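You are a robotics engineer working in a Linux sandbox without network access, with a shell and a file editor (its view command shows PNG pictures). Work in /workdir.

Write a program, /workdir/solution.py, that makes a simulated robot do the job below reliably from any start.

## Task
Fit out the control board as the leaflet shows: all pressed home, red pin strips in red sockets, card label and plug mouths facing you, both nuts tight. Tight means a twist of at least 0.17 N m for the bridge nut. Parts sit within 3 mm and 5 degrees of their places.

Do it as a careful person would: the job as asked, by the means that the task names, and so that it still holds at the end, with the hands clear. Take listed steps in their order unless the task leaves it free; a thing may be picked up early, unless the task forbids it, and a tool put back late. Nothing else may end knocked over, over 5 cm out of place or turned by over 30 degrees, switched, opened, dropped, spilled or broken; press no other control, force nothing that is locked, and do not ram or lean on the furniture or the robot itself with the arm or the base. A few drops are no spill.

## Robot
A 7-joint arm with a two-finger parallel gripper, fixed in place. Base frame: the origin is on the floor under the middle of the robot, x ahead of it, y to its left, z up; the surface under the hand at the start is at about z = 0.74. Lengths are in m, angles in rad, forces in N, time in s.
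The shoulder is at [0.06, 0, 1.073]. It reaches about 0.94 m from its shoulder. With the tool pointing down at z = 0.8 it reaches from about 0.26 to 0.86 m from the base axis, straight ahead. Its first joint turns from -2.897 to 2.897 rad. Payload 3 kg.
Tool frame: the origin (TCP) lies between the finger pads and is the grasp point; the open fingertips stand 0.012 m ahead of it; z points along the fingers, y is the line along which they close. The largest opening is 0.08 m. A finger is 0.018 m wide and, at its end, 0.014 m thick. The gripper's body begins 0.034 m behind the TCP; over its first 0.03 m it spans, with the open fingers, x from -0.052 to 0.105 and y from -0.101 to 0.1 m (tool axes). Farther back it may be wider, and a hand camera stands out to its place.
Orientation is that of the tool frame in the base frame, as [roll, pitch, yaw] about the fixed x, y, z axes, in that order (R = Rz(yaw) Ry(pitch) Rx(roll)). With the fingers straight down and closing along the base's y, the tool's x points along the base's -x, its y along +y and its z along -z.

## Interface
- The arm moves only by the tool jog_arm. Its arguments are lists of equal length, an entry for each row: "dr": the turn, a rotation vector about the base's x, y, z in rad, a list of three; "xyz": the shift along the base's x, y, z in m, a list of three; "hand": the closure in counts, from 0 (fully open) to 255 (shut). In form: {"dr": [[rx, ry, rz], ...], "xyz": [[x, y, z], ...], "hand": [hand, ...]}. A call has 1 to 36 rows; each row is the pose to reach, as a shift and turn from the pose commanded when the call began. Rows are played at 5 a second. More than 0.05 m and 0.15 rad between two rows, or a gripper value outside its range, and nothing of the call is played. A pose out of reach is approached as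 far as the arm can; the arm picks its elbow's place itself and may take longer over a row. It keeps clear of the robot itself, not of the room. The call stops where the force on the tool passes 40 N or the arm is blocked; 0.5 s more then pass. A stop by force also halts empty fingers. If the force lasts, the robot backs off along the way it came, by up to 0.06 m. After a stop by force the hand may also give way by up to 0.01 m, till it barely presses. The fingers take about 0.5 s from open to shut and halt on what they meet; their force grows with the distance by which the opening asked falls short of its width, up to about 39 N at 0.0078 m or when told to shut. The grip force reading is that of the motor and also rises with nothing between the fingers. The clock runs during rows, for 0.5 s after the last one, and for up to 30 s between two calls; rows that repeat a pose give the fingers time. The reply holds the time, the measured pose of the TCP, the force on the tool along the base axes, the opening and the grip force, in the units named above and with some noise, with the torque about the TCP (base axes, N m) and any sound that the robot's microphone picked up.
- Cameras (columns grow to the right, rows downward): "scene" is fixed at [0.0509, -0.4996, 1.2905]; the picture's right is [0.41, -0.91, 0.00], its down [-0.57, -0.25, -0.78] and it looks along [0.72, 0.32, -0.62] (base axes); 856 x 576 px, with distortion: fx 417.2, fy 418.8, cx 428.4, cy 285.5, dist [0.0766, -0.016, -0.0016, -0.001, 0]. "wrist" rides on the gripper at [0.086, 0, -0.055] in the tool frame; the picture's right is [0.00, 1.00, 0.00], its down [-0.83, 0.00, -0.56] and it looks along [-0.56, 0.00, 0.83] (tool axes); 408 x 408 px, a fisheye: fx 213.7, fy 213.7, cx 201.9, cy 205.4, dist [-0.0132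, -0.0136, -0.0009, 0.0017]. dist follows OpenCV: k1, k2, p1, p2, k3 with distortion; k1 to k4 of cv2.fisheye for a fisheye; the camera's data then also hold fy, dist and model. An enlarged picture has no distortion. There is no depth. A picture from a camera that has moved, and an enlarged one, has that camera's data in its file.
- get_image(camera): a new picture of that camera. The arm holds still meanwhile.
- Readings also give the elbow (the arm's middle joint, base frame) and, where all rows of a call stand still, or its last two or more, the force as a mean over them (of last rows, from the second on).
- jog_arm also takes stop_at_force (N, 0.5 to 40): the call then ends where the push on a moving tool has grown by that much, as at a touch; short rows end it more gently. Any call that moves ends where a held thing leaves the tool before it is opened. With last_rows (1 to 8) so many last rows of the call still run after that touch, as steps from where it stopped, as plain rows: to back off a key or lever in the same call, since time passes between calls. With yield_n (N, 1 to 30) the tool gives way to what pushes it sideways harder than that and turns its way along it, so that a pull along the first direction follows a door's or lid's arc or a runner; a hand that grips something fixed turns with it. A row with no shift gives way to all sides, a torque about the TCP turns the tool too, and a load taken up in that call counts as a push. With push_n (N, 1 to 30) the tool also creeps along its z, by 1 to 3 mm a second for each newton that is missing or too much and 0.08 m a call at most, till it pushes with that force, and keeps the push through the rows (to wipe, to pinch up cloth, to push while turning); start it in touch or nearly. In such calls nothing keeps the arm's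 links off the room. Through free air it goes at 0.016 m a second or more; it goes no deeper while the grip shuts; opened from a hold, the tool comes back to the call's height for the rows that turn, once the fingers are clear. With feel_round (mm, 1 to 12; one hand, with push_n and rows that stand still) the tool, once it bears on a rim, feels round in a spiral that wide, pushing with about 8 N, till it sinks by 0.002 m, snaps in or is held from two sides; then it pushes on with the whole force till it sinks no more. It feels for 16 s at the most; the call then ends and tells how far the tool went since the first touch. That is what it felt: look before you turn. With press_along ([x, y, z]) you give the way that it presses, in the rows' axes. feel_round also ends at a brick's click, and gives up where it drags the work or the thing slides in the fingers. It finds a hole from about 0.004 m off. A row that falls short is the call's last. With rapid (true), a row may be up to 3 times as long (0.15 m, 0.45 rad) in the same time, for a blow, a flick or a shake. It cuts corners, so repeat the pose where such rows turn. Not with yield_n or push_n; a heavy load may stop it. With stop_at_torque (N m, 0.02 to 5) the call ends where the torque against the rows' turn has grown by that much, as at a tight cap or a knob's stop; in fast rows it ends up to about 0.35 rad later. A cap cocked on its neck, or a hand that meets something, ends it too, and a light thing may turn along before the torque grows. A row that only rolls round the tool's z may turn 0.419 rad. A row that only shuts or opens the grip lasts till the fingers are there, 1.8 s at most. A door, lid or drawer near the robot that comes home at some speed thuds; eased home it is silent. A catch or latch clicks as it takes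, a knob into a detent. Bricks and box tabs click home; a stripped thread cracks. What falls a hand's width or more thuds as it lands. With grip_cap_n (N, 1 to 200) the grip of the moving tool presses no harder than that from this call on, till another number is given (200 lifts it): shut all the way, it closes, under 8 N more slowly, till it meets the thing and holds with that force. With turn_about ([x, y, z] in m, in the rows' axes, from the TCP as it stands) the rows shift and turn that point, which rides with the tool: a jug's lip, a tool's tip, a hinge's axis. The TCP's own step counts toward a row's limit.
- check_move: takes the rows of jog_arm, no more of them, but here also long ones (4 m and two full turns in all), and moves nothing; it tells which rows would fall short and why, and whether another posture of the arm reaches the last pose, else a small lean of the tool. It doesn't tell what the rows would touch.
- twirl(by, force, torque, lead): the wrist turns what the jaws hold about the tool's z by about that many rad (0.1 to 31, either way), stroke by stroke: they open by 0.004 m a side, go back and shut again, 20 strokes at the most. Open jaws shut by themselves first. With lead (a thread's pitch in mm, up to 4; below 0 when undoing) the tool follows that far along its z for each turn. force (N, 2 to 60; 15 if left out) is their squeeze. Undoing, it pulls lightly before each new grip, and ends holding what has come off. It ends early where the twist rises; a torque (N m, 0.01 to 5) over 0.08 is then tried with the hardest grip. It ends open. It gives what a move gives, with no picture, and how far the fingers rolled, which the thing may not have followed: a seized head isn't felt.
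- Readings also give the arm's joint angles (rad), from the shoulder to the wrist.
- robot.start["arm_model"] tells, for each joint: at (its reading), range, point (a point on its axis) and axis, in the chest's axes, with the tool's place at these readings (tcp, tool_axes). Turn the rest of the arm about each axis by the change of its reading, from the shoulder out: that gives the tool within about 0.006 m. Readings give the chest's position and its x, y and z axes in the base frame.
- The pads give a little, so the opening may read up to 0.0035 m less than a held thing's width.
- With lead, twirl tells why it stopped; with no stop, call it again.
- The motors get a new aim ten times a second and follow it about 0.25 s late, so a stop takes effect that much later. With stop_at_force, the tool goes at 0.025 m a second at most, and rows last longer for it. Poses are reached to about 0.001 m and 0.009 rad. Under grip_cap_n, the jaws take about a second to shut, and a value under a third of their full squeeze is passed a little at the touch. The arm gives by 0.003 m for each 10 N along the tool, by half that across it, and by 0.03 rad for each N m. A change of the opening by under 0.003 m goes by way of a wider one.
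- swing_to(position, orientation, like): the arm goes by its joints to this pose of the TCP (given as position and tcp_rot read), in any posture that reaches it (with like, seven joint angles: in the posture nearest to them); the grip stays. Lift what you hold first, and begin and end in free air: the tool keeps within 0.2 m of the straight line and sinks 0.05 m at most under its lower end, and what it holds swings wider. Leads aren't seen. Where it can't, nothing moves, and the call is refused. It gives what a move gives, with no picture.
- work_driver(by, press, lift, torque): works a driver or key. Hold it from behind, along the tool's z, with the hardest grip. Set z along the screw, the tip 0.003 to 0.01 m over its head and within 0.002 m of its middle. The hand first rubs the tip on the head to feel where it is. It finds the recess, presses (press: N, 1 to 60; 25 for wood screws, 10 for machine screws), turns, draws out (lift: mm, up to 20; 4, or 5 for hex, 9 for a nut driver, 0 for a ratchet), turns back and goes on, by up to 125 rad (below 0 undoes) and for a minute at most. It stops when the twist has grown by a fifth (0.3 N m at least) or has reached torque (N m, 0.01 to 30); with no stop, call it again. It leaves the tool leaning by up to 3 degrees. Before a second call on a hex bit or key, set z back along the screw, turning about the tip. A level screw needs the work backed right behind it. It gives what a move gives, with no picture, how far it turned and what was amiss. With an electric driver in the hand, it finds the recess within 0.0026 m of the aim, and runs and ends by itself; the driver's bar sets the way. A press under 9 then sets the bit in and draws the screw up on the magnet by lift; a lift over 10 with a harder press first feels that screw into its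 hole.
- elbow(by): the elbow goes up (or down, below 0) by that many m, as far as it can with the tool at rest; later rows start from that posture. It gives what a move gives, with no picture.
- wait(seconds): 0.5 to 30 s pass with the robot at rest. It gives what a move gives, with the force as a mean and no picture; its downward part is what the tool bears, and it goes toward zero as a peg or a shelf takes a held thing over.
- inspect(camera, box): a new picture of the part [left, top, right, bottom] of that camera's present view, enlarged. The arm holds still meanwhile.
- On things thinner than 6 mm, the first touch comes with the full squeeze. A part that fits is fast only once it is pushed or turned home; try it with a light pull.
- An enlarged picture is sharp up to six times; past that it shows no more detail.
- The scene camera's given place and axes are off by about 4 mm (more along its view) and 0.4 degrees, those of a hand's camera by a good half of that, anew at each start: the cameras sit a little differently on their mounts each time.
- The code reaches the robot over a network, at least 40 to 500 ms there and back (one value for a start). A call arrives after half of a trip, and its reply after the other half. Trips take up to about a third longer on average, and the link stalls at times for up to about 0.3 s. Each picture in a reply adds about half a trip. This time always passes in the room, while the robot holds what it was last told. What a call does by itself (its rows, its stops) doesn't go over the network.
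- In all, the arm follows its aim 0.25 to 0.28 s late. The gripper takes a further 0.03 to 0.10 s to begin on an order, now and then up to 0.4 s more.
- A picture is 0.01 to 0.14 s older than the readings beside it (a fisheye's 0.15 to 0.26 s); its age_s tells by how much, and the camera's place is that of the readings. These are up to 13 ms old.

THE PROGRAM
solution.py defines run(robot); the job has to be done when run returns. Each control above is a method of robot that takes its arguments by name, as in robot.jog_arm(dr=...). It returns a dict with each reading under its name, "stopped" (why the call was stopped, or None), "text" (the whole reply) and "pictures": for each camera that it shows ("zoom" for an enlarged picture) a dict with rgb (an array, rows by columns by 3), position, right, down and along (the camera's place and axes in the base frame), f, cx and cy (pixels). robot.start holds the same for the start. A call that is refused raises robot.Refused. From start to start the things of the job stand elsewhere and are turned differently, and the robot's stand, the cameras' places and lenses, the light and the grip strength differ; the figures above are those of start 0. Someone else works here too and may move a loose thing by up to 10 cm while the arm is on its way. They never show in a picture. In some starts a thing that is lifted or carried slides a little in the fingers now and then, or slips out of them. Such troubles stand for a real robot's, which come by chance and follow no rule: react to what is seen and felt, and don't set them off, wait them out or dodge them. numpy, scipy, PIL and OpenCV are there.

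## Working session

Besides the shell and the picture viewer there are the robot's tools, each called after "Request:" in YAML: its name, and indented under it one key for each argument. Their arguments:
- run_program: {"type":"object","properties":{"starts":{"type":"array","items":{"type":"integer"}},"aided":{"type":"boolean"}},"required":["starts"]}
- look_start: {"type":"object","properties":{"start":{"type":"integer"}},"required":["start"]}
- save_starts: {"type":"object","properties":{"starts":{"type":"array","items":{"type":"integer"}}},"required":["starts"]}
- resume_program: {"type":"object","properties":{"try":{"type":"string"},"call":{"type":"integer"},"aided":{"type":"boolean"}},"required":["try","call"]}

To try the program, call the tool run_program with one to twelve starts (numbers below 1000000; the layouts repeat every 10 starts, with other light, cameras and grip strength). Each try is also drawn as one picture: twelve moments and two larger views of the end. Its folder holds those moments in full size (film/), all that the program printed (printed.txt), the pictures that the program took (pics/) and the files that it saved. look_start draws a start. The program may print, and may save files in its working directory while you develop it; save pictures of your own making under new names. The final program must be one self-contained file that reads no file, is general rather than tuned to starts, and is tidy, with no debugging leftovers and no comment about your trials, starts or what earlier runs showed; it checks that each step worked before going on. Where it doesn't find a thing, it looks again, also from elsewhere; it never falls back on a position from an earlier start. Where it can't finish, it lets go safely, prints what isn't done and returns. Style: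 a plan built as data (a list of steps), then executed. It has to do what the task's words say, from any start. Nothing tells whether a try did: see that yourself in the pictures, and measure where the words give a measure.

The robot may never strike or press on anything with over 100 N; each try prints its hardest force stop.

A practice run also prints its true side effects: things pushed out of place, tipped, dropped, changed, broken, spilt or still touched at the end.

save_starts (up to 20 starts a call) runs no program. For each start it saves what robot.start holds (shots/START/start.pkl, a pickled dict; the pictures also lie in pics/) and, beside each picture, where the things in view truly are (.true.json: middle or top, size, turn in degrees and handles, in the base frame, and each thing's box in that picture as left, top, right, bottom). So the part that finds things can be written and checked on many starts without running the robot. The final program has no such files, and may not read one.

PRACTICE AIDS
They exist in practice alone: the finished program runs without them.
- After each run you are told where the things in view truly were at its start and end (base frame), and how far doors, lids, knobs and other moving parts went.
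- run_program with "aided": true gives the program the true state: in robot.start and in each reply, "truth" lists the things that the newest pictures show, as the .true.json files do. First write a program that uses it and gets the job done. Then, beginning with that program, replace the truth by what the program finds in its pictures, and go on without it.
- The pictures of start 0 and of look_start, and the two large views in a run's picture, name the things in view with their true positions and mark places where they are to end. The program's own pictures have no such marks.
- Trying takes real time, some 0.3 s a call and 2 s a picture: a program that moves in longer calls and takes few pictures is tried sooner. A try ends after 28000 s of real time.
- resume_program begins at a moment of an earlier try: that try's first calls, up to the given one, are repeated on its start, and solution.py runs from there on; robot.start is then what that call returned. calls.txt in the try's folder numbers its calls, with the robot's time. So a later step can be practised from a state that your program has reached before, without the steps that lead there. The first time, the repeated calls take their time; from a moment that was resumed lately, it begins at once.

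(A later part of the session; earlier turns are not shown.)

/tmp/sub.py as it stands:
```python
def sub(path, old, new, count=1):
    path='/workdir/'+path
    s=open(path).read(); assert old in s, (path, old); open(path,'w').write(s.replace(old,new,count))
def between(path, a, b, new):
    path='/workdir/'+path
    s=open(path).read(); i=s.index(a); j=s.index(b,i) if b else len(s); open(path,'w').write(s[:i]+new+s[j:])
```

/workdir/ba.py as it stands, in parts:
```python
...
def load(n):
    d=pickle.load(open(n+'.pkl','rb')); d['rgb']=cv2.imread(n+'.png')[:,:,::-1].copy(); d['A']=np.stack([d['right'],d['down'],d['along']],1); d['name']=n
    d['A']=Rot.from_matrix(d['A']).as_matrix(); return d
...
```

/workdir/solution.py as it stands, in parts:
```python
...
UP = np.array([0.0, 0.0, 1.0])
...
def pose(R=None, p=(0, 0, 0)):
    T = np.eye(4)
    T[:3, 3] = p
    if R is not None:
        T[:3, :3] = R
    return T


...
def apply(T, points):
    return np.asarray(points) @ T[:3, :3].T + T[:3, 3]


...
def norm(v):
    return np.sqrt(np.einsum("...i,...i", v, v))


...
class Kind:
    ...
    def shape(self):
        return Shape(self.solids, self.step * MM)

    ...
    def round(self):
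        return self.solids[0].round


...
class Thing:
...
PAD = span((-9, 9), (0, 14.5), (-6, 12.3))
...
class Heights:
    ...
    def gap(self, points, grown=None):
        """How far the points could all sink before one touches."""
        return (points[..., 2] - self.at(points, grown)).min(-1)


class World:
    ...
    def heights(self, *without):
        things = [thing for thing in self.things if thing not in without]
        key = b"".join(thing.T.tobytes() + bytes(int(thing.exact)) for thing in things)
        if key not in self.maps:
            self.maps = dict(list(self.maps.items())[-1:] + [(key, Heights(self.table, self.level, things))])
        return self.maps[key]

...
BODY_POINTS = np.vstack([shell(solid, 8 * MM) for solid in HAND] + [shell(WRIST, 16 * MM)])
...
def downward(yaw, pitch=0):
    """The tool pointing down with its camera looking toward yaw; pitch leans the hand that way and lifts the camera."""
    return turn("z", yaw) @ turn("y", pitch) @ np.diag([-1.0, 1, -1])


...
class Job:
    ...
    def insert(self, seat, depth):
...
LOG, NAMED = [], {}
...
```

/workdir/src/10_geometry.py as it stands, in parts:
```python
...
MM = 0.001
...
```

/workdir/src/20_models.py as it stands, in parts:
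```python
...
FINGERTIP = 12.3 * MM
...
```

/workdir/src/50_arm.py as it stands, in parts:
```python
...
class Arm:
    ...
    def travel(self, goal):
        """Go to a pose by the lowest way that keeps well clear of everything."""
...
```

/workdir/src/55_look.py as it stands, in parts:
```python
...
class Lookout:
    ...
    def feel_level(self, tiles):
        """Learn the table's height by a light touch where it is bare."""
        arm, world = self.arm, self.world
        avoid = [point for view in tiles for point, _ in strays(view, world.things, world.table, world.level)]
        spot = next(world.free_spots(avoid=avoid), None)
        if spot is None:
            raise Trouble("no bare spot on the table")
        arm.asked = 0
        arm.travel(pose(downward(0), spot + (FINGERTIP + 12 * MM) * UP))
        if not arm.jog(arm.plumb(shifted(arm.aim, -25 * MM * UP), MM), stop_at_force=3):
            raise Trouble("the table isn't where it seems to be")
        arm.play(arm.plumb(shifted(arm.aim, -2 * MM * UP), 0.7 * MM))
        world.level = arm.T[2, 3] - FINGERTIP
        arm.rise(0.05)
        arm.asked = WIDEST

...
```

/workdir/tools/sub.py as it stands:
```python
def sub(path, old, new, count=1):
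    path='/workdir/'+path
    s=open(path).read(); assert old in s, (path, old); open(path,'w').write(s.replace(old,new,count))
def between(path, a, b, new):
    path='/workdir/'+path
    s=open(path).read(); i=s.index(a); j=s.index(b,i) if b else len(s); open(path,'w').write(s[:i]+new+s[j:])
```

```bash
cd /workdir; cat off.py | head -50; cat > /tmp/spot.py <<'EOF'
import sys, glob, pickle, os
sys.path.insert(0, '/workdir'); os.chdir('/workdir')
from solution import *
def pickles(f):
    out = []
    with open(f, 'rb') as h:
        while True:
            try: out.append(pickle.load(h))
            except EOFError: return out
for d in sorted(glob.glob('runs/03[67]_start*')):
    w = pickles(d + '/worlds.pkl')[0]
    calls = pickles(d + '/calls.pkl')
    c = next(c for c in calls if c['call'][1].get('stop_at_force') == 3)
    W = World(); W.table, W.level = w['table'], w['level']
    mk = lambda t: Thing(NAMED[t[0]], t[1], t[2])
    W.fixtures = {NAMED[t[0]]: mk(t) for t in w['fixtures']}; W.loose = [mk(t) for t in w['loose']]
    H = W.heights(); spot = np.r_[c['position'][:2], W.level]
    out = []
    for pitch in (0, 20):
        R = downward(0, pitch); drop = -(PAD.corners @ R[2]).min()
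        T = pose(R, spot + drop * UP)
        out.append('%.1f %.1f' % (drop * 1000, H.gap(apply(T, BODY_POINTS), H.wide) * 1000))
    near = min(norm(apply(t.T, t.kind.shape.cloud)[:, :2] - spot[:2]).min() for t in W.loose)
    print(d, np.round(spot, 2), out, 'nearest loose %.0f' % (near * 1000))
EOF
python /tmp/spot.py
```

```text
"""offline helpers on the real modules"""
import glob,pickle,time,sys,os
for f in sorted(glob.glob('/workdir/src/[0-9]*.py'))+['/workdir/dev.py']: exec(compile(open(f).read(),f,'exec'))
DEV['offline']=True; DEV['file']=sys.stdout
def pickles(f):
    out=[]
    with open(f,'rb') as h:
        while True:
            try: out.append(pickle.load(h))
            except EOFError: return out
class Run:
    def __init__(s,d,which=-1):
        s.dir=d if os.path.isdir(d) else glob.glob(f'/workdir/runs/{d}*')[0]
        s.raw=sum((pickles(f) for f in sorted(glob.glob(s.dir+'/views*.pkl'),key=lambda f:(len(f),f))),[]); s.snaps=pickles(s.dir+'/worlds.pkl'); s.cache={}; s.use(which)
    def use(s,which):
        w=s.snaps[which]; s.snap=w; s.cam=Camera.__new__(Camera); vars(s.cam).update(w['camera']); s.chain=Chain(w['start'])
        W=s.world=World(); W.table,W.level=w['table'],w['level']
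        mk=lambda t: Thing(NAMED[t[0]],t[1],t[2],[s.view(n) for n in t[3]])
        W.fixtures={NAMED[t[0]]:mk(t) for t in w['fixtures']}; W.loose=[mk(t) for t in w['loose']]; W.fitted=[mk(t) for t in w['fitted']]
        return W
    def view(s,n):
        if n not in s.cache:
            d=dict(s.raw[n-1]); d['rgb']=cv2.imdecode(d['png'],1); v=s.cache[n]=View(d,s.cam,d['opening']); v.n=n
        return s.cache[n]
def draw(v,items=(),k=1.0,g=0.7,crop=None,size=200):
    im=(255*(v.rgb/255.)**g).astype(np.uint8); o=np.zeros(2)
    if crop is not None:
        c=v.pixels(crop[0]); h=crop[1]*v.scale(crop[0]); k=size/(2*h); o=c-h
        im=cv2.warpAffine(im,np.array([[k,0,-k*o[0]],[0,k,-k*o[1]]]),(size,size),flags=cv2.INTER_CUBIC)
    else: im=cv2.warpAffine(im,np.array([[k,0,0],[0,k,0]],float),(int(im.shape[1]*k),int(im.shape[0]*k)),flags=cv2.INTER_CUBIC)
    for sh,T in items:
        for u in outline(sh,T,v)[1]: cv2.circle(im,tuple(np.round((u-o)*k*16).astype(int)),9,(255,0,255),-1,cv2.LINE_AA,4)
    return im[::-1,::-1].copy()
def label(im,t):
    for i,l in enumerate(str(t).split('\n')): cv2.putText(im,l,(2,11+12*i),0,.38,(0,0,0),3); cv2.putText(im,l,(2,11+12*i),0,.38,(255,255,0),1)
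    return im
def tile(ims,cols,name='/tmp/a.png'):
    ims=list(ims)
    while len(ims)%cols: ims.append(ims[0]*0)
    cv2.imwrite(name,np.vstack([np.hstack(ims[i:i+cols]) for i in range(0,len(ims),cols)])[:,:,::-1])
class Fake:
    class Refused(Exception): pass
def fake_arm(r):
    a=Arm.__new__(Arm); a.robot=Fake(); a.world=r.world; a.reading=r.snap['reading']; a.chain=r.chain; a.camera=r.cam; a.asked=.08; a.load=None; return a
runs/036_start110 [ 0.36 -0.35  0.74] ['12.3 44.8', '14.6 37.9'] nearest loose 152
runs/036_start112 [ 0.33 -0.37  0.74] ['12.3 44.8', '14.6 37.9'] nearest loose 157
runs/036_start113 [0.39 0.15 0.74] ['12.3 44.8', '14.6 37.9'] nearest loose 155
runs/036_start114 [0.39 0.31 0.74] ['12.3 44.8', '14.6 37.9'] nearest loose 133
runs/036_start115 [ 0.36 -0.35  0.74] ['12.3 44.8', '14.6 37.9'] nearest loose 163
runs/036_start116 [ 0.37 -0.33  0.74] ['12.3 44.8', '14.6 37.9'] nearest loose 151
runs/036_start117 [ 0.4  -0.3   0.74] ['12.3 44.8', '14.6 37.9'] nearest loose 173
runs/036_start119 [ 0.32 -0.39  0.74] ['12.3 44.8', '14.6 37.9'] nearest loose 160
runs/037_start121 [ 0.34 -0.37  0.74] ['12.3 44.8', '14.6 37.9'] nearest loose 155
runs/037_start122 [ 0.33 -0.37  0.74] ['12.3 44.8', '14.6 37.9'] nearest loose 157
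runs/037_start123 [0.39 0.19 0.74] ['12.3 44.8', '14.6 37.9'] nearest loose 155
runs/037_start124 [0.39 0.31 0.74] ['12.3 44.8', '14.6 37.9'] nearest loose 133
runs/037_start126 [ 0.36 -0.34  0.74] ['12.3 44.8', '14.6 37.9'] nearest loose 157
runs/037_start127 [ 0.4  -0.3   0.74] ['12.3 44.8', '14.6 37.9'] nearest loose 174
runs/037_start128 [ 0.38 -0.32  0.74] ['12.3 44.8', '14.6 37.9'] nearest loose 163
runs/037_start129 [ 0.33 -0.39  0.74] ['12.3 44.8', '14.6 37.9'] nearest loose 157
```

```bash
cd /workdir; python - <<'EOF'
import sys; sys.path.insert(0,'/tmp')
from sub import *
sub('src/55_look.py', '''        """Learn the table's height by a light touch where it is bare."""''', '''        """Learn the table's height where it is bare, by a light touch with the fingertips' edge."""''')
sub('src/55_look.py', '''        arm.asked = 0
        arm.travel(pose(downward(0), spot + (FINGERTIP + 12 * MM) * UP))
''', '''        arm.asked, aslant = 0, downward(0, 20)
        ahead = -(PAD.corners @ aslant[2]).min()
        arm.travel(pose(aslant, spot + (ahead + 12 * MM) * UP))
''')
sub('src/55_look.py', "world.level = arm.T[2, 3] - FINGERTIP", "world.level = arm.T[2, 3] - ahead")
EOF
cat src/10_geometry.py src/20_models.py; awk 'length > 135 {print FILENAME": "FNR": "length}' src/*.py
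```

```text
"""Fits out the control board as its leaflet shows.

The job is a list of steps (PLAN). Things are found with the wrist camera by fitting box models of the kit to
enlarged pictures; grasps and paths are checked against a height map of everything seen.
"""
import itertools
from contextlib import suppress
from dataclasses import dataclass, field
from functools import cached_property, lru_cache

import cv2
import numpy as np
from scipy import sparse
from scipy.optimize import differential_evolution
from scipy.spatial import ConvexHull
from scipy.spatial.transform import Rotation

cv2.setNumThreads(1)

MM = 0.001
UP = np.array([0.0, 0.0, 1.0])
SIDES = (-1, 1)


class Trouble(Exception):
    """A step went wrong in a way that a fresh look may mend."""


# ---------------------------------------------------------------- rigid motions

def pose(R=None, p=(0, 0, 0)):
    T = np.eye(4)
    T[:3, 3] = p
    if R is not None:
        T[:3, :3] = R
    return T


def turn(axis, degrees):
    i, j = {"x": (1, 2), "y": (2, 0), "z": (0, 1)}[axis]
    R, angle = np.eye(3), np.radians(degrees)
    R[i, i] = R[j, j] = np.cos(angle)
    R[j, i], R[i, j] = np.sin(angle), -np.sin(angle)
    return R


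def inverse(T):
    return pose(T[:3, :3].T, -T[:3, :3].T @ T[:3, 3])


def apply(T, points):
    return np.asarray(points) @ T[:3, :3].T + T[:3, 3]


def shifted(T, by):
    return pose(T[:3, :3], T[:3, 3] + by)


def turned(T, R, about):
    return pose(R @ T[:3, :3], about + R @ (T[:3, 3] - about))


def norm(v):
    return np.sqrt(np.einsum("...i,...i", v, v))


def unit(v):
    return v / (norm(v)[..., None] + 1e-12)


def rotvec(R):
    return cv2.Rodrigues(np.ascontiguousarray(R, float))[0].ravel()


def rotmat(v):
    return cv2.Rodrigues(np.asarray(v, float))[0]


def degrees_between(a, b):
    return np.degrees(np.arccos(np.clip(unit(a) @ unit(b), -1, 1)))


def degrees_apart(A, B):
    return np.degrees(np.arccos(np.clip(((A[:3, :3] * B[:3, :3]).sum() - 1) / 2, -1, 1)))


def least_turn(a, b):
    return rotmat(unit(np.cross(a, b)) * np.radians(degrees_between(a, b)))


def heading(v):
    return np.degrees(np.arctan2(v[1], v[0]))


def bearing(degrees):
    return turn("z", degrees)[:, 0]


def wrapped(degrees, period=360):
    return (degrees + period / 2) % period - period / 2


def ramp(x, zero, one):
    return np.clip((x - zero) / (one - zero), 0, 1)


def blend(A, B, share):
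    R = rotmat(share * rotvec(B[:3, :3] @ A[:3, :3].T)) @ A[:3, :3]
    return pose(R, A[:3, 3] + share * (B[:3, 3] - A[:3, 3]))


# ---------------------------------------------------------------- shapes

COLOURS = ["blue", "purple", "red", "green", "yellow", "orange", "black", "white", "grey", "metal", "wood", "any"]


@dataclass
class Solid:
    """A box or an upright cylinder; flat ones are prints."""
    colour: str
    lo: np.ndarray
    hi: np.ndarray
    bevel: float = 0.0
    round: bool = False

    @cached_property
    def corners(self):
        if not self.round:
            return np.array(list(itertools.product(*zip(self.lo, self.hi))))
        middle, radius = (self.lo + self.hi) / 2 * [1, 1, 0], (self.hi[0] - self.lo[0]) / 2
        return np.array([middle + radius * bearing(a) + z * UP
                         for a in range(0, 360, 30) for z in (self.lo[2], self.hi[2])])


def box(colour, x, y, wide, deep, z0, z1, bevel=0.0):
    return Solid(colour, np.array([x - wide / 2, y - deep / 2, z0]) * MM,
                 np.array([x + wide / 2, y + deep / 2, z1]) * MM, bevel * MM)


def disc(colour, x, y, diameter, z0, z1):
    solid = box(colour, x, y, diameter, diameter, z0, z1)
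    solid.round = True
    return solid


def spaced(a, b, step):
    n = max(1, round((b - a) / step))
    return a + (np.arange(n) + 0.5) * (b - a) / n


def box_edges(solid, step):
    """Rows of: point on the bevel's axis, tangent, and the normals of the two faces that meet there."""
    lo, hi, eye = solid.lo + solid.bevel, solid.hi - solid.bevel, np.eye(3)
    for a in range(3):
        b, c = (a + 1) % 3, (a + 2) % 3
        if hi[a] - lo[a] < 0.9 * MM:
            continue
        for sb, sc, t in itertools.product(SIDES, SIDES, spaced(lo[a], hi[a], step)):
            if hi[2] == lo[2] and (eye[b] * sb + eye[c] * sc)[2] < 0:
                continue
            p = np.where(eye[b] * sb + eye[c] * sc > 0, hi, lo)
            p[a] = t
            yield p, eye[a], eye[b] * sb, eye[c] * sc


def disc_edges(solid, step):
    middle, radius = (solid.lo + solid.hi) / 2, (solid.hi[0] - solid.lo[0]) / 2
    n = int(np.clip(2 * np.pi * radius / step, 12, 48))
    for angle in np.arange(n) * 360 / n:
        out, along = bearing(angle), bearing(angle + 90)
        rim = middle * [1, 1, 0] + radius * out
        yield rim + UP * solid.hi[2], along, out, UP
        if solid.hi[2] - solid.lo[2] > 0.9 * MM:
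            yield rim + UP * solid.lo[2], along, out, -UP
            for z in spaced(solid.lo[2], solid.hi[2], step):
                yield rim + UP * z, UP, bearing(angle - 180 / n), bearing(angle + 180 / n)


def surface(solid, step):
    """Rows of: point on the surface, normal times the area it stands for."""
    middle, half = (solid.lo + solid.hi) / 2, (solid.hi - solid.lo) / 2
    for a, side in itertools.product(range(3), SIDES):
        b, c = (a + 1) % 3, (a + 2) % 3
        if min(half[b], half[c]) < 0.3 * MM:
            continue
        grid = list(itertools.product(spaced(-half[b], half[b], step), spaced(-half[c], half[c], step)))
        for u, v in grid:
            d, normal = np.zeros(3), np.eye(3)[a] * side
            d[[a, b, c]] = side * half[a], u, v
            if solid.round and a < 2:
                normal = unit(d * [1, 1, 0])
                d = normal * half[0] + UP * d[2]
            if not solid.round or np.hypot(d[0], d[1]) <= half[0] * 1.001:
                yield middle + d, normal * 4 * half[b] * half[c] / len(grid)


def shell(solid, step):
    """Points all over a solid, its edges and corners included."""
    axes = [np.linspace(a, b, int(np.ceil((b - a) / step)) + 1) for a, b in zip(solid.lo, solid.hi)]
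    points = np.stack(np.meshgrid(*axes), -1).reshape(-1, 3)
    points = points[((points == solid.lo) | (points == solid.hi)).any(1)]
    if solid.round:
        out = (points - (solid.lo + solid.hi) / 2) * [1, 1, 0]
        points = points - out + unit(out) * np.abs(out).max(1, keepdims=True)
    return points


def blocked(points, eye, lo, hi):
    """Which points are hidden from the eye by one of the boxes lo..hi."""
    if not len(points) or not len(lo):
        return np.zeros(len(points), bool)
    ray = eye - points
    rate = (1 / np.where(np.abs(ray) < 1e-9, 1e-9, ray)).astype(np.float32)
    start = points.astype(np.float32)
    enter, leave = np.zeros((len(points), len(lo)), np.float32), np.ones((len(points), len(lo)), np.float32)
    for k in range(3):
        a = (lo[:, k].astype(np.float32) - start[:, k, None]) * rate[:, k, None]
        b = (hi[:, k].astype(np.float32) - start[:, k, None]) * rate[:, k, None]
        enter, leave = np.maximum(enter, np.minimum(a, b)), np.minimum(leave, np.maximum(a, b))
    return (enter < leave).any(axis=1)


class Shape:
    """Solids in one frame, with sample points on their edges and faces."""

    def __init__(self, solids, step):
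        self.solids, self.step = solids, step
        self.corners = np.vstack([s.corners for s in solids])
        self.middle = (self.corners.min(0) + self.corners.max(0)) / 2
        self.radius = norm(self.corners - self.middle).max()
        thick = [s for s in solids if (s.hi - s.lo > 0.5 * MM).all()]
        inset = [np.r_[(s.hi - s.lo)[:2] * 0.146, 0] if s.round else np.full(3, 0.3 * s.bevel) for s in thick]
        inset = np.array(inset) + 0.05 * MM
        self.core = np.array([s.lo for s in thick]) + inset, np.array([s.hi for s in thick]) - inset
        edges = [list((disc_edges if s.round else box_edges)(s, step)) for s in solids]
        owner = np.repeat(np.arange(len(solids)), [len(e) for e in edges])
        self.edge, self.tangent, self.normal_a, self.normal_b = np.array(sum(edges, [])).transpose(1, 0, 2)
        self.bevel = np.array([s.bevel for s in solids])[owner, None]
        self.smooth = (self.normal_a * self.normal_b).sum(1) > 0.5
        self.fine = np.array([np.sort(s.hi - s.lo)[1] < MM for s in solids])[owner]
        faces = [list(surface(s, 1.3 * step)) for s in solids]
        self.skin_colour = np.repeat([COLOURS.index(s.colour) for s in solids], [len(f) for f in faces])
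        self.skin, self.skin_area = np.array(sum(faces, [])).transpose(1, 0, 2)
        for k, solid in enumerate(solids):
            if (solid.hi - solid.lo).min() < 0.5 * MM:
                under = ((self.skin > solid.lo - 0.2 * MM) & (self.skin < solid.hi + 0.2 * MM)).all(1)
                self.skin_colour[under] = COLOURS.index(solid.colour)

    @cached_property
    def cloud(self):
        return np.vstack([shell(s, self.step) for s in self.solids])

    def edges_seen(self, eye, among=True):
        """The edge samples that show from the eye (in the shape's frame): indices, places and worth."""
        ray = eye - self.edge
        a, b = (self.normal_a * ray).sum(1) > 0, (self.normal_b * ray).sum(1) > 0
        index = np.flatnonzero(np.where(self.smooth, a != b, a | b) & among)
        crease = unit(self.normal_a[index] + self.normal_b[index])
        across = np.cross(self.tangent[index], unit(ray[index]))
        side = unit(across) * np.sign((across * crease).sum(1))[:, None]
        rim = (a != b)[index]
        points = self.edge[index] + self.bevel[index] * np.where(rim[:, None], side, crease)
        worth = norm(across) * np.where(rim, 1, 0.6) * np.where(self.fine[index], 0.4, 1)
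        clear = ~blocked(points, eye, *self.core)
        return index[clear], points[clear], worth[clear]

    def skin_seen(self, eye, among=True):
        """The face samples that show from the eye: indices and the areas that they cover in its view."""
        area = (self.skin_area * unit(eye - self.skin)).sum(1)
        index = np.flatnonzero((area > 0.12 * norm(self.skin_area)) & among)
        index = index[~blocked(self.skin[index] + 0.1 * MM * unit(self.skin_area[index]), eye, *self.core)]
        return index, area[index]


# ---------------------------------------------------------------- the kit, in mm
# A part's origin lies under its middle, level with its pins' tips. Its axes are the board's once it is
# fitted: x to the right, y to the back, z up. The board's and the trays' origins lie on the table.

DRIVER_ROW, FUSE_ROW, PLUG_ROW = 40, -4, -46
COLUMNS = (-90, -56, -22)
DECK, POST, SHOULDER, STUD = 12, 106, 42.5, 60
TRAY_FLOOR, HOLDER_TOP = 4, 12.5
LEAFLET_LEAN = 28.7


def pin_strips(row):
    strips = [box("red", 0, row, 20.25, 2.65, 6.1, 8.9), box("black", 0, -row, 20.25, 2.65, 6.1, 8.9)]
    return strips + [box("any", 2.54 * (k - 3.5), s * row, 0.7, 0.7, 0, 6.1) for k in range(8) for s in SIDES]


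def driver(colour):
    sink = [box(colour, 0, 0, 13.95, 11.95, 10.4, 12.6)]
    sink += [box(colour, 3.145 * k, 0, 1.4, 11.95, 12.6, 21.9) for k in range(-2, 3)]
    return sink + [box("any", 0, 0, 20.3, 12.5, 8.9, 10.4)] + pin_strips(6.35)


def fuse(colour):
    body = [box(colour, 0, 0, 18.2, 4.5, 6.2, 16.5, 0.4), box(colour, 0, 0, 19.1, 5.4, 16.5, 18.4, 0.3)]
    return body + [box("metal", 4.6 * s, 0, 5, 1, 0, 6.2) for s in SIDES]


def plug():
    solids = [box("green", 0, 0, 16.6, 13, 8, 23, 0.8), box("green", 0, 0, 14, 7, 0, 8, 0.5)]
    for s in SIDES:
        solids += [disc("metal", 3.8 * s, 0, 3.35, 23, 23.35), box("black", 3.8 * s, -6.55, 5, 0.1, 11.5, 17.5)]
    return solids


def relay():
    blades = [box("metal", 5 * s, 4.5 * t, 5, 0.8, 0, 7.6) for s in SIDES for t in SIDES]
    return [box("white", 0, 0, 23, 16, 7.6, 29.6, 0.8)] + blades


def radio():
    return [box("metal", 0, 0, 18, 14, 10.4, 16.35, 0.4), box("black", 0, 0, 26, 18, 8.9, 10.4)] + pin_strips(8.9)


def card():
    label = [box("metal", 0, -1.1, 20, 0.1, 19.7, 30.2), box("red", 0, -1.1, 20, 0.1, 15, 19.7)]
    return [box("blue", 0, 0, 24, 2.1, 0, 32, 0.2)] + label


def stick():
    return [box("purple", 0, 0, 15.8, 7.9, 6, 38.3, 1.6), box("metal", 0, 0, 8.4, 2.4, 0, 6)]


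def nut():
    return [disc("metal", 0, 0, 23.2, 3.1, 13.1), disc("metal", 0, 0, 12, 0, 3.1), disc("any", 0, 0, 6.6, 13.1, 13.1)]


def bridge():
    solids = [box("orange", 0, 0, 232, 44, 0, 4.3)]
    for s in SIDES:
        solids += [box("black", 45 * s, 0, 39.7, 39.7, 4.3, 14.4), disc("any", POST * s, 0, 6.2, 4.3, 4.3)]
    return solids


def board():
    solids = [box("green", 0, 0, 230, 135, 2, DECK), box("black", 30, -2, 19.65, 19.65, DECK, 13.4),
              box("metal", 94, -46, 12.15, 6.1, DECK, 19.3), box("metal", 88, -2, 27.8, 5.8, DECK, 23.9)]
    for s, strip in zip(SIDES, ("black", "red")):
        solids += [box("black", 0, 76.5 * s, 249.5, 2.6, 0, 15.7), box("black", 123.45 * s, 0, 2.6, 150.4, 0, 15.7),
                   disc("yellow", POST * s, DRIVER_ROW, 10.7, DECK, SHOULDER),
                   disc("yellow", POST * s, DRIVER_ROW, 4.5, SHOULDER, STUD),
                   box("black", 16, -44 + 4.5 * s, 18.5, 4.3, DECK, 21),
                   box(strip, 55, -42 + 9 * s, 22, 4.76, DECK, 20.5)]
        solids += [box(strip, x, DRIVER_ROW + 6.35 * s, 22.15, 4.72, DECK, 20.6) for x in range(-75, 76, 30)]
    for x in range(-75, 76, 30):
        solids += [box("white", x, 63.1, 13, 5.1, DECK, 19.4),
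                   box("blue" if x < 30 else "yellow", x, 56, 18.35, 4.55, DECK, DECK)]
    for x, colour in zip(COLUMNS, ("red", "blue", "yellow")):
        solids += [box("black", x, FUSE_ROW, 18.05, 4.63, DECK, 20.9), box(colour, x, FUSE_ROW, 26.4, 9.4, DECK, DECK),
                   box("green", x, PLUG_ROW, 17.8, 10.8, DECK, 20.9)]
    return solids


def tray(holders, rails=()):
    solids = [box("grey", 0, 0, 244, 244, 0, TRAY_FLOOR)]
    for s in SIDES:
        solids += [box("grey", 0, 123.5 * s, 250, 3, 0, 10.5, 1), box("grey", 123.5 * s, 0, 3, 244, 0, 10.5, 1)]
    for x, y, wide, deep, top in holders:
        solids += [box("grey", x, y, wide, deep, TRAY_FLOOR, top), box("any", x, y, wide - 4.3, deep - 4.4, top, top)]
    return solids + [box("grey", x, -70, 8, 52, TRAY_FLOOR, 14) for x in rails]


DRIVER_HOLDERS = [(x, y + 6.35 * s, 24, 6.9, HOLDER_TOP) for x in (-75, 0, 75) for y in (80, 10) for s in SIDES]
FUSE_HOLDERS = [(x, 80, 20.1, 6.8, HOLDER_TOP) for x in (-90, -30, 30)]
CARD_HOLDER, STICK_HOLDER = (30, -70, 30, 8, 16), (88, -70, 14.2, 8.2, 11.2)
PLUG_HOLDERS = [(x, 5, 19.8, 12.9, HOLDER_TOP) for x in (-90, -30, 30)]
OTHER_HOLDERS = [(x, -70 + row * s, wide, 6.9, HOLDER_TOP) for x, row, wide in ((-90, 4.5, 21), (-30, 9, 24)) for s in SIDES]


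@dataclass(eq=False)
class Kind:
    name: str
    solids: list
    handed: bool = False        # whether its front differs from its back
    holders: list = ()          # trays and their holders that it stands in, if it can't stand on the table
    step: float = 1.5
    leeway: float = 0.7         # how far the pads keep from its wider parts

    @cached_property
    def shape(self):
        return Shape(self.solids, self.step * MM)

    @cached_property
    def sketches(self):
        return Sketches(self.shape)

    @cached_property
    def centre(self):
        """Its centre of mass."""
        return np.average([(s.lo + s.hi) / 2 for s in self.solids], 0, [np.prod(s.hi - s.lo) for s in self.solids])

    @cached_property
    def downs(self):
        """The directions, in its own frame, that can point down when it lies still on a table."""
        planes = ConvexHull(self.shape.corners - self.centre).equations
        feet = -planes[:, :3] * planes[:, 3:]
        return np.unique(planes[(feet @ planes[:, :3].T + planes[:, 3] < 1e-9).all(1), :3].round(6), axis=0)

    @property
    def tongue(self):
        """How far it goes into a socket, in mm."""
        return min([solid.lo[2] / MM for solid in self.solids if solid.lo[2] > 0] + [12])

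    @property
    def round(self):
        return self.solids[0].round


BOARD = Kind("board", board(), step=2.5)
DRIVER_TRAY = Kind("driver tray", tray(DRIVER_HOLDERS, (-75, 75)), step=2.5)
FITTINGS_TRAY = Kind("fittings tray", tray(FUSE_HOLDERS + PLUG_HOLDERS + OTHER_HOLDERS + [CARD_HOLDER, STICK_HOLDER]), step=2.5)
BLADE_SLOTS = [(FITTINGS_TRAY, holder) for holder in FUSE_HOLDERS] + [(DRIVER_TRAY, holder) for holder in DRIVER_HOLDERS[::2]]
BLUE_DRIVER = Kind("blue driver", driver("blue"), True)
GOLD_DRIVER = Kind("gold driver", driver("yellow"), True)
FUSES = [Kind(colour + " fuse", fuse(colour), holders=BLADE_SLOTS) for colour in ("red", "blue", "yellow")]
PLUG = Kind("plug", plug(), True)
RELAY = Kind("relay", relay())
RADIO = Kind("radio module", radio(), True)
CARD = Kind("memory card", card(), True, [(FITTINGS_TRAY, CARD_HOLDER)])
STICK = Kind("memory stick", stick(), holders=[(FITTINGS_TRAY, STICK_HOLDER)])
NUT = Kind("nut", nut())
BRIDGE = Kind("fan bridge", bridge(), step=3, leeway=2.5)
COLOURLESS = (RELAY, RADIO, NUT)
LEAFLET = Kind("leaflet", [box("any", 0, 1, 420, 2, 0, 295)], step=8)
LEAFLET_FOOT = Kind("leaflet's foot", [box("any", 0, 95, 420, 194, 0, 6)], step=20)


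@dataclass(eq=False)
class Thing:
    kind: Kind
    T: np.ndarray
    exact: bool = False         # whether its pose comes from a close look
    views: list = field(default_factory=list)

    @property
    def middle(self):
        return apply(self.T, self.kind.shape.middle)

    @property
    def tilt(self):
        return degrees_between(self.T[:3, 2], UP)


# The hand in the tool's frame, in mm.

def span(x, y, z):
    return Solid("any", np.array([min(x), min(y), min(z)]) * MM, np.array([max(x), max(y), max(z)]) * MM)


FINGERTIP = 12.3 * MM
PAD = span((-9, 9), (0, 14.5), (-6, 12.3))
FINGER = [PAD, span((-10.5, 10.5), (8, 21), (-14, -4)), span((-10.5, 10.5), (8, 28), (-34, -12))]
PALM = span((-21, 21), (-102, 102), (-100, -34))
HAND = [PALM, span((-53, -20), (-16, 16), (-95, -47)), span((70, 104), (-15, 15), (-90, -56.5)),
        span((20, 75), (-8, 8), (-100, -62))]
HEEL = np.array([-53, 0, -47]) * MM
WRIST = span((-52, 52), (-90, 52), (-260, -100))
src/40_survey.py: 133: 140
src/50_arm.py: 252: 155
src/60_plan.py: 299: 137
src/70_hands.py: 223: 139
```

```bash
cd /workdir; cat src/60_plan.py
```

```text
# ---------------------------------------------------------------- choosing grips

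CLEARANCE, RELEASE = 0.8 * MM, 3 * MM
JAW_ROOM = {5 * MM: 0, 3 * MM: 0.6, 1.8 * MM: 1.6}  # between each open pad and the thing, and what that costs
SAFE_COVER = 0.42   # the share of a thing that has to be between the pads lest an askew squeeze flip it away
EASY_FIT, EASY_TURN, EASY_CARRY, DARING = 3, 9.2, 6, 30  # what a move may cost


@lru_cache(None)
def profile(kind, axis):
    """A kind seen along one of its axes: a grid of points, and how far it extends each way at each of them."""
    corners, across = kind.shape.corners, np.arange(3) != axis
    lines = [spaced(a, b, kind.shape.step / 3) if keep else [0] for a, b, keep in zip(corners.min(0), corners.max(0), across)]
    points = np.stack(np.meshgrid(*lines), -1).reshape(-1, 3)
    lo, hi = np.full(len(points), np.inf), np.full(len(points), -np.inf)
    for solid in kind.solids:
        middle, half = (solid.lo + solid.hi) / 2, (solid.hi - solid.lo) / 2
        inside = (np.abs(points - middle) <= half)[:, across].all(1)
        depth = np.full(len(points), half[axis])
        if solid.round and axis < 2:
            depth = np.sqrt(np.maximum(half[0] ** 2 - (points - middle)[:, 1 - axis] ** 2, 0))
        lo[inside] = np.minimum(lo, middle[axis] - depth)[inside]
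        hi[inside] = np.maximum(hi, middle[axis] + depth)[inside]
    return points[hi > lo], lo[hi > lo], hi[hi > lo]


@dataclass
class Pinch:
    """How the pads meet a kind when the tool stands at G in the kind's frame."""
    G: np.ndarray
    area: float = 0.0           # of the smaller of the two contacts, in mm squared
    width: float = 0.0
    centre: np.ndarray = None   # of the contacts

    @classmethod
    def at(cls, kind, G):
        axis = np.abs(G[:3, 1]).argmax()
        points, lo, hi = profile(kind, axis)
        x, z = ((points - G[:3, 3]) @ G[:3, [0, 2]]).T
        outside = np.maximum(np.abs(x) - PAD.hi[0], np.maximum(z - PAD.hi[2], PAD.lo[2] - z))
        near, under = outside < kind.leeway * MM, outside < 0
        if not under.any() or z.min() < PALM.hi[2] + 5 * MM:
            return cls(G)
        bottom, top = lo[near].min(), hi[near].max()
        touched = min(under & (hi > top - 0.6 * MM), under & (lo < bottom + 0.6 * MM), key=np.count_nonzero)
        if not touched.any() or top - bottom > WIDEST - 12 * MM:
            return cls(G)
        G = G.copy()
        G[axis, 3] = (bottom + top) / 2
        return cls(G, np.count_nonzero(touched) * (kind.step / 3) ** 2, top - bottom, points[touched].mean(0))


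def closing_along(axis, degrees):
    """The tool's attitude in a kind's frame when it closes along one of the kind's axes and is turned about it."""
    return np.roll(np.eye(3), axis - 1, 0) @ turn("y", degrees)


@lru_cache(None)
def pinches(kind, axis, degrees):
    """The fullest pinch at each offset along the pads."""
    R = closing_along(axis, degrees)
    extent = (kind.shape.corners - kind.shape.middle) @ R
    reach = min(extent[:, 0].max(), 0.06)
    found = []
    for offset in np.linspace(-1, 1, 9) * reach:
        depths = np.arange(extent[:, 2].min() + 3 * MM, extent[:, 2].max() + 6 * MM, MM) - FINGERTIP
        options = [Pinch.at(kind, pose(R, kind.shape.middle + R @ [offset, 0, depth])) for depth in depths]
        fullest = max(option.area for option in options)
        found += [option for option in options if option.area > 0.97 * fullest][:1]
    return found


@dataclass
class Move:
    """Take a thing, which has the pose start once the jaws have shut, and bring it to the pose goal."""
    thing: Thing
    start: np.ndarray
    pinch: Pinch
    opening: float
    goal: np.ndarray
    way: str    # into its "socket", into a "holder", onto the "table", or by a "drag" or a "rake"
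    cost: float = 0.0


def tilt_of(R):
    return degrees_between(R[:3, 2], -UP)


def levered(tool, share):
    """A leaning tool, leant further by a share of the stroke that prises a thing out."""
    return tool @ pose(turn("y", share * 18))


def safe_lean(kind, R, hinge):
    """How far a kind that stands in attitude R may lean back about a level hinge and still drop on its feet."""
    corners = (kind.shape.corners - kind.centre) @ R.T
    feet = corners[corners[:, 2] < corners[:, 2].min() + MM]
    return 0.7 * np.degrees(np.arctan2((feet @ np.cross(UP, hinge)).max(), -feet[0, 2]))


def breadth(thing, tool):
    """The opening that just spans a thing."""
    return 2 * np.abs(apply(inverse(tool) @ thing.T, thing.kind.shape.corners)[:, 1]).max()


def attitudes(thing, axes):
    """Ways to shut the jaws on a thing: its pose afterwards, the closing axis and the tool's turn about that."""
    spins = (0,)
    if thing.kind.round:
        spins = (heading(thing.T[2]) + 90,) if 30 < thing.tilt < 150 else range(0, 180, 15)
    for spin, axis in itertools.product(spins, axes):
        T = thing.T @ pose(turn("z", spin))
        closing = T[:3, axis]
        if abs(closing[2]) * np.ptp(thing.kind.shape.corners[:, axis]) < MM and abs(closing[2]) < 0.45:
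            T = turned(T, least_turn(closing, closing * [1, 1, 0]), thing.middle)
        for degrees in range(0, 360, 3):
            if abs(closing[2]) < 0.45 and tilt_of(T[:3, :3] @ closing_along(axis, degrees)) < 56:
                yield T, axis, degrees


def carrying(kind):
    """The cost of a grip that only has to carry the thing."""
    return lambda pinch: np.inf if pinch.area < 8 else (
        16 / np.sqrt(pinch.area) + 2 * norm(pinch.centre - kind.shape.middle) / kind.shape.radius)


def spare_place(world, chain, thing, start, G, opening):
    """A pose on the bare table for a thing that was taken up from the pose start, with the tool at G in its frame."""
    heights = world.heights(thing)
    for spot, yaw in itertools.product(world.free_spots(thing), (0, 180, 90, -90)):
        goal = resting(thing.kind, turn("z", yaw - yaw_of(start @ G)) @ start[:3, :3], spot)
        lift = max(CLEARANCE - hand_gap(goal @ G, heights, finger_points(0, opening)), 0)
        clear = heights.gap(apply(goal, thing.kind.shape.cloud), heights.wide) > -2 * MM
        if clear and lift < 8 * MM and chain.reaches(goal @ G, heights):
            return shifted(goal, lift * UP)
    return None


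class Planner:
    """Finds the next move that brings a thing nearer to its seat on the board."""

    def __init__(self, world, chain):
        self.world, self.chain = world, chain
        self.seat, self.reached, self.prospects, self.chosen = None, {}, {}, []

    def next_move(self, things, seat):
        """The simplest move for one of some like things; failing all, one that clears a neighbour away.

        A tactic that was chosen three times in a row for one step comes last.
        """
        self.seat, self.reached, self.prospects = seat, {}, {}
        tactics = [(self.direct, EASY_FIT), (self.stand_up, EASY_TURN), (self.restage, EASY_CARRY), (self.drag, EASY_CARRY),
                   (self.direct, DARING), (self.stand_up, DARING), (self.restage, DARING), (self.prise, DARING),
                   (self.snatch, DARING)]
        for tactic, limit in sorted(tactics, key=lambda tactic: self.chosen[-3:] == [tactic] * 3):
            for thing in things:
                fitting = bool(self.world.caught(thing)) == (tactic == self.prise)
                if fitting and (move := tactic(thing, self.world.heights(thing), limit)):
                    self.chosen.append((tactic, limit))
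                    return move
        for other in sorted(self.world.loose, key=lambda other: norm(other.middle - things[0].middle)):
            if other not in things and norm(other.middle - things[0].middle) < other.kind.shape.radius + 0.07:
                if move := self.restage(other, self.world.heights(other), DARING, onward=False):
                    return move
        return None

    def reaches(self, T, heights):
        if self.chain.spare(T) < 0:
            return False
        key = (np.round(T[:3, :3] * 10).astype(int).tobytes(), np.round(T[:3, 3] / 0.02).astype(int).tobytes())
        if key not in self.reached:
            self.reached[key] = self.chain.reaches(T, heights) and self.chain.posture(shifted(T, 0.05 * UP)) is not None
        return self.reached[key]

    def promising(self, kind, T, heights):
        """Whether there is an easy move for a thing that was set down so."""
        thing = Thing(kind, pose(settled(kind, T), T[:3, 3]), True)
        key = np.round(thing.T * 500).astype(int).tobytes()
        if key not in self.prospects:
            self.prospects[key] = self.direct(thing, heights, EASY_FIT) or self.stand_up(thing, heights, EASY_TURN)
        return self.prospects[key]

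    def options(self, thing, heights, axes, goals, worth):
        """Grips that seem to leave room for the hand, each with its goals, the cheapest first."""
        options, shape = [], thing.kind.shape
        for (T, axis, degrees), flip in itertools.product(attitudes(thing, axes), (0, 180)):
            G = pose(closing_along(axis, degrees) @ turn("z", flip), shape.middle)
            if self.chain.spare(T @ G) > -shape.radius and heights.gap(apply(T @ G, BODY_POINTS)) > -shape.radius:
                cost, ends = tilt_of(T @ G) / 25, sorted(goals(T, G), key=lambda end: end[0])
                options += [(cost + ends[0][0] + worth(pinch), cost, T, pinch.G @ pose(turn("z", flip)), pinch.width, ends)
                            for pinch in pinches(thing.kind, axis, degrees) if ends]
        return sorted(options, key=lambda option: option[0])

    def search(self, thing, heights, limit, way, axes, goals, worth, look_ahead=False):
        """The cheapest move to one of goals(T, G), which are (cost, pose); worth(pinch) is a grip's cost."""
        kind, best = thing.kind, None
        clearance = CLEARANCE if thing.tilt > 45 else 2 * CLEARANCE
        for least, base, T, G, width, ends in self.options(thing, heights, axes, goals, worth):
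            if least > limit - 0.2 * bool(best):
                break
            span = breadth(thing, T @ G)
            if span > WIDEST - 10 * MM:
                continue
            gaps = {room: hand_gap(T @ G, heights, finger_points(width, span + 2 * room)) for room in JAW_ROOM}
            room = next(room for room in JAW_ROOM if min(gaps[room], clearance) > min(max(gaps.values()), clearance) - 0.3 * MM)
            G = inverse(T) @ shifted(T @ G, max(clearance - gaps[room], 0) * UP)
            base += JAW_ROOM[room]
            if base + ends[0][0] + worth(Pinch.at(kind, G)) > limit or not self.reaches(T @ G, heights):
                continue
            for extra, goal in ends:
                gap = hand_gap(goal @ G, heights, finger_points(width, width + 2 * RELEASE))
                pinch = Pinch.at(kind, inverse(goal) @ shifted(goal @ G, max(clearance - gap, 0) * UP))
                if (base + extra + worth(pinch) < limit and self.reaches(goal @ pinch.G, heights)
                        and hand_gap(T @ pinch.G, heights, finger_points(pinch.width, span + 2 * room)) > CLEARANCE / 2
                        and (not look_ahead or self.promising(kind, goal, heights))):
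                    limit = base + extra + worth(pinch)
                    best = Move(thing, T, pinch, span + 2 * room, goal, way, limit)
                    break
        return best

    def direct(self, thing, heights, limit):
        """Straight into the socket, with a full grip across the thing's depth."""
        kind = thing.kind
        seats = [self.seat @ pose(turn("z", spin)) for spin in range(0, 360, 30 if kind.round else 360 if kind.handed else 180)]
        length = np.ptp(kind.shape.corners[:, 0])
        fullest = min(pinches(kind, 1, 180), key=lambda pinch: abs(pinch.G[0, 3])).area

        def goals(_, G):
            return [(tilt_of(G) / 10, seat) for seat in seats if tilt_of(G) < (1 if kind in (NUT, BRIDGE) else 25)]

        def worth(pinch):
            if pinch.area < 0.4 * fullest or abs(pinch.centre[0]) > 0.17 * length:
                return np.inf
            return 4 * max(1 - pinch.area / fullest, 0) + 13 * abs(pinch.centre[0]) / length

        return self.search(thing, heights, limit, "socket", [1], goals, worth) if thing.tilt < 60 else None

    def stand_up(self, thing, heights, limit):
        """Turn a lying thing over: onto its feet, into a holder in a tray, or at least part of the way."""
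        if thing.tilt < 45:
            return None
        kind, spots = thing.kind, list(itertools.islice(self.world.free_spots(thing), 2))
        holding = bool(kind.holders) and thing.tilt < 135
        seats = [shifted(T, -depth * UP) @ pose(turn("z", spin)) for T, depth in self.world.holders(kind) for spin in (0, 180)
                 if heights.at(apply(T, kind.shape.corners * [1, 1, 0])).max() < T[2, 3] + 1.5 * MM]
        downs = [down for down in kind.downs if degrees_between(down, -UP) < (1 if holding else thing.tilt - 40)]

        def goals(T, G):
            closing, found = T[:3, :3] @ G[:3, 1], []
            level = least_turn(closing, closing * [1, 1, 0]) @ T[:3, :3]
            for down in [level @ down for down in downs if abs(down @ G[:3, 1]) < 0.1 and level[2] @ down < 0.8]:
                R, hinge = least_turn(down, -UP) @ level, unit(np.cross(down, -UP))
                for lean in np.arange(0, 10 if holding else safe_lean(kind, R, hinge), 3):
                    leaning = rotmat(-np.radians(lean) * hinge) @ R
                    tool = leaning @ G[:3, :3]
                    cost = lean / 4 + tilt_of(tool) / 25 + degrees_between(R[:, 2], UP) / 90
                    if tilt_of(tool) > (42 if tool[2, 0] < 0 else 55):
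                        continue
                    if holding:
                        found += [(cost, seat @ pose(R.T @ leaning)) for seat in seats]
                    else:
                        found += [(cost + abs(yaw) / 200 + k, resting(kind, turn("z", yaw - yaw_of(tool)) @ leaning, spot))
                                  for k, spot in enumerate(spots) for yaw in (0, 45, -45, 90, -90)]
            return found

        return self.search(thing, heights, limit, "holder" if holding else "table", range(3), goals, carrying(kind), holding)

    def restage(self, thing, heights, limit, onward=True):
        """Lay a thing on the bare table, the thin card on a perch; if it is to go onward, where it can be taken the right way."""
        kind, spots = thing.kind, itertools.islice(self.world.free_spots(thing), 3)
        if kind.holders and thing.tilt < 45:
            return None
        if kind is CARD:
            spots = self.world.perches()
        stages = [(k, resting(kind, turn("z", yaw) @ settled(kind, thing.T), spot))
                  for k, spot in enumerate(spots) for yaw in range(0, 360, 30)]
        stages = [(k, T) for k, T in stages if heights.gap(apply(T, kind.shape.cloud), heights.far) > -13 * MM
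                  and inset_in(self.world.table, apply(T, kind.shape.corners)).min() > 0.06]

        def goals(_, G):
            return [(k / 2 + abs(wrapped(yaw_of(stage @ G))) / 200, stage) for k, stage in stages]

        look_ahead = onward and (thing.tilt < 45 or limit < DARING)
        return self.search(thing, heights, limit, "table", range(3), goals, carrying(kind), look_ahead)

    def prise(self, thing, heights, limit):
        """Take a thing that is caught in a tray with the hand so low that its heel can bear on that tray; each time another way."""
        moves = []
        for (T, axis, degrees), flip in itertools.product(attitudes(thing, (1, 0)), (0, 180)):
            tool = T @ pose(closing_along(axis, degrees) @ turn("z", flip), thing.kind.shape.middle)
            if abs(np.degrees(np.arcsin(tool[2, 0])) - 52) > 1.5 or self.world.floor(apply(tool, HEEL)) <= self.world.level:
                continue
            span = breadth(thing, tool)
            tool = shifted(tool, (CLEARANCE - hand_gap(tool, heights, finger_points(span, span + 8 * MM))) * UP)
            pinch = Pinch.at(thing.kind, inverse(T) @ tool)
            if carrying(thing.kind)(pinch) < limit and self.reaches(tool, heights) and self.reaches(levered(tool, 1), heights):
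                moves.append(Move(thing, T, pinch, span + 8 * MM, spare_place(self.world, self.chain, thing, T, pinch.G, span), "table"))
        moves = [move for move in moves if move.goal is not None]
        return moves[(self.world.caught(thing) - 1) % len(moves)] if moves else None

    def snatch(self, thing, heights, limit):
        """Take a thing that is nearly out of reach any way at all and lay it on the bare table, or else rake it nearer."""
        cloud, outward = apply(thing.T, thing.kind.shape.cloud), unit((thing.middle - self.chain.points[0]) * [1, 1, 0])

        def grip(lean_x, lean_y, yaw, *offset):
            T = pose(rotmat(np.radians([lean_x, lean_y, 0])) @ downward(yaw), thing.middle) @ pose(p=np.array(offset) * MM)
            local = apply(inverse(T), cloud)
            between = (np.abs(local[:, 0]) < PAD.hi[0]) & (local[:, 2] > PAD.lo[2]) & (local[:, 2] < PAD.hi[2])
            return T, between, local[between, 1], breadth(thing, T) + 6 * MM

        def cost(values):
            T, between, across, opening = grip(*values)
            fingers, body = apply(T, finger_points(0, opening)[::3]), apply(T, BODY_POINTS)
            sunk = np.r_[heights.at(fingers, heights.near) - fingers[:, 2], heights.at(body, heights.wide) - body[:, 2]]
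            beyond = -values[4] * MM * T[:3, 1] @ outward > 6 * MM
            faults = (np.clip(sunk / MM + 1.5, 0, 3).sum() / 10 + max(-self.chain.spare(T), 0) / MM
                      + max(opening - WIDEST, 0) / MM + 50 * max((0.2 if beyond else SAFE_COVER) - between.mean(), 0))
            if faults or not self.reaches(T, heights):
                return limit + 1 + faults
            askew = np.degrees(np.arccos(min(np.abs(T[:3, 1] @ thing.T[:3, :3]).max(), 1)))
            return (2 / between.mean() + askew / 10 + abs(across.mean()) / (10 * MM) + 6 * abs(T[2, 1])
                    + 3 * ramp(self.chain.spare(T), 6 * MM, 0))

        bounds = [(-55, 55), (-55, 55), (-180, 180), (-14, 14), (-30, 30), (-20, 8)]
        searches = (differential_evolution(cost, bounds, strategy="rand1bin", maxiter=110, popsize=11, recombination=0.9,
                                           tol=0, polish=False) for _ in range(3))
        best = next((found for found in searches if found.fun < limit), None)
        if best is None:
            return None
        tool, between, across, opening = grip(*best.x)
        if between.mean() < SAFE_COVER:
            return self.rake(thing, heights, tool, opening, -np.sign(across.mean()) * unit(tool[:3, 1] * [1, 1, 0]))
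        start = shifted(thing.T, -across.mean() * tool[:3, 1])
        pinch = Pinch(inverse(start) @ tool, between.sum(), np.ptp(across))
        goal = spare_place(self.world, self.chain, thing, start, pinch.G, opening)
        return None if goal is None else Move(thing, start, pinch, opening, goal, "table", max(best.fun, EASY_CARRY))

    def rake(self, thing, heights, tool, opening, inward):
        """Draw a thing along with the inside of one open finger, veering toward the fingertip so that it stays on the pad."""
        cloud, fingers, tipward = apply(thing.T, thing.kind.shape.cloud), finger_points(opening), unit(tool[:3, 2] * [1, 1, 0])
        for length, veer in itertools.product((33, 24, 15), (0.2, 0.1, 0, -0.2, -0.4)):
            way = np.outer(np.arange(3, length + 1, 3) * MM, unit(inward + veer * tipward))
            if (all(hand_gap(shifted(tool, shift), heights, fingers) > 0 for shift in way)
                    and heights.gap(cloud + way[:, None], heights.near).min() > -MM):
                return Move(thing, thing.T, Pinch(inverse(thing.T) @ tool), opening, shifted(thing.T, way[-1]), "rake")
        return None

    def drag(self, thing, heights, limit):
        """Slide a flat thing under the shut fingertips to where the jaws fit round it."""
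        cloud, tips = apply(thing.T, thing.kind.shape.cloud), finger_points(0)
        if np.ptp(cloud[:, 2]) > 9 * MM:
            return None
        over = np.r_[thing.middle[:2], cloud[:, 2].max() + FINGERTIP]
        tools = [pose(downward(yaw), over) @ pose(p=(x * MM, y * MM, 0))
                 for x, y in sorted(itertools.product((0, -3.5, 3.5, -7, 7), (0, -6, 6, -12, 12)), key=lambda at: np.hypot(*at))
                 for yaw in sorted(range(-180, 180, 15), key=abs)]
        tools = [T for T in tools if hand_gap(T, heights, tips) > 2 * MM and self.reaches(T, heights)]
        ring = np.array([radius * MM * bearing(a) for radius in range(12, 40, 3) for a in range(0, 360, 10)])
        ways = [np.outer(np.arange(3, length + 1, 3) * MM, bearing(a)) for length in (12, 21, 30, 45, 60) for a in range(0, 360, 15)]
        ways = [way for way in ways if heights.gap(cloud + way[:, None]).min() > -MM
                and heights.gap(cloud + way[-1], heights.near) > -MM]
        ways.sort(key=lambda way: np.mean(heights.at(thing.middle + way[-1] + ring) > thing.middle[2]) + norm(way[-1]))
        for way in ways[:40:2] + ways[1:40:2] if tools else ():
            tool = next((T for T in tools if all(hand_gap(shifted(T, shift), heights, tips) > 2 * MM for shift in way[::-2])), None)
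            goal = shifted(thing.T, way[-1])
            if tool is not None and self.restage(Thing(thing.kind, goal, True), heights, limit - 0.5):
                return Move(thing, thing.T, Pinch(inverse(thing.T) @ tool), 0, goal, "drag")
        return None
```

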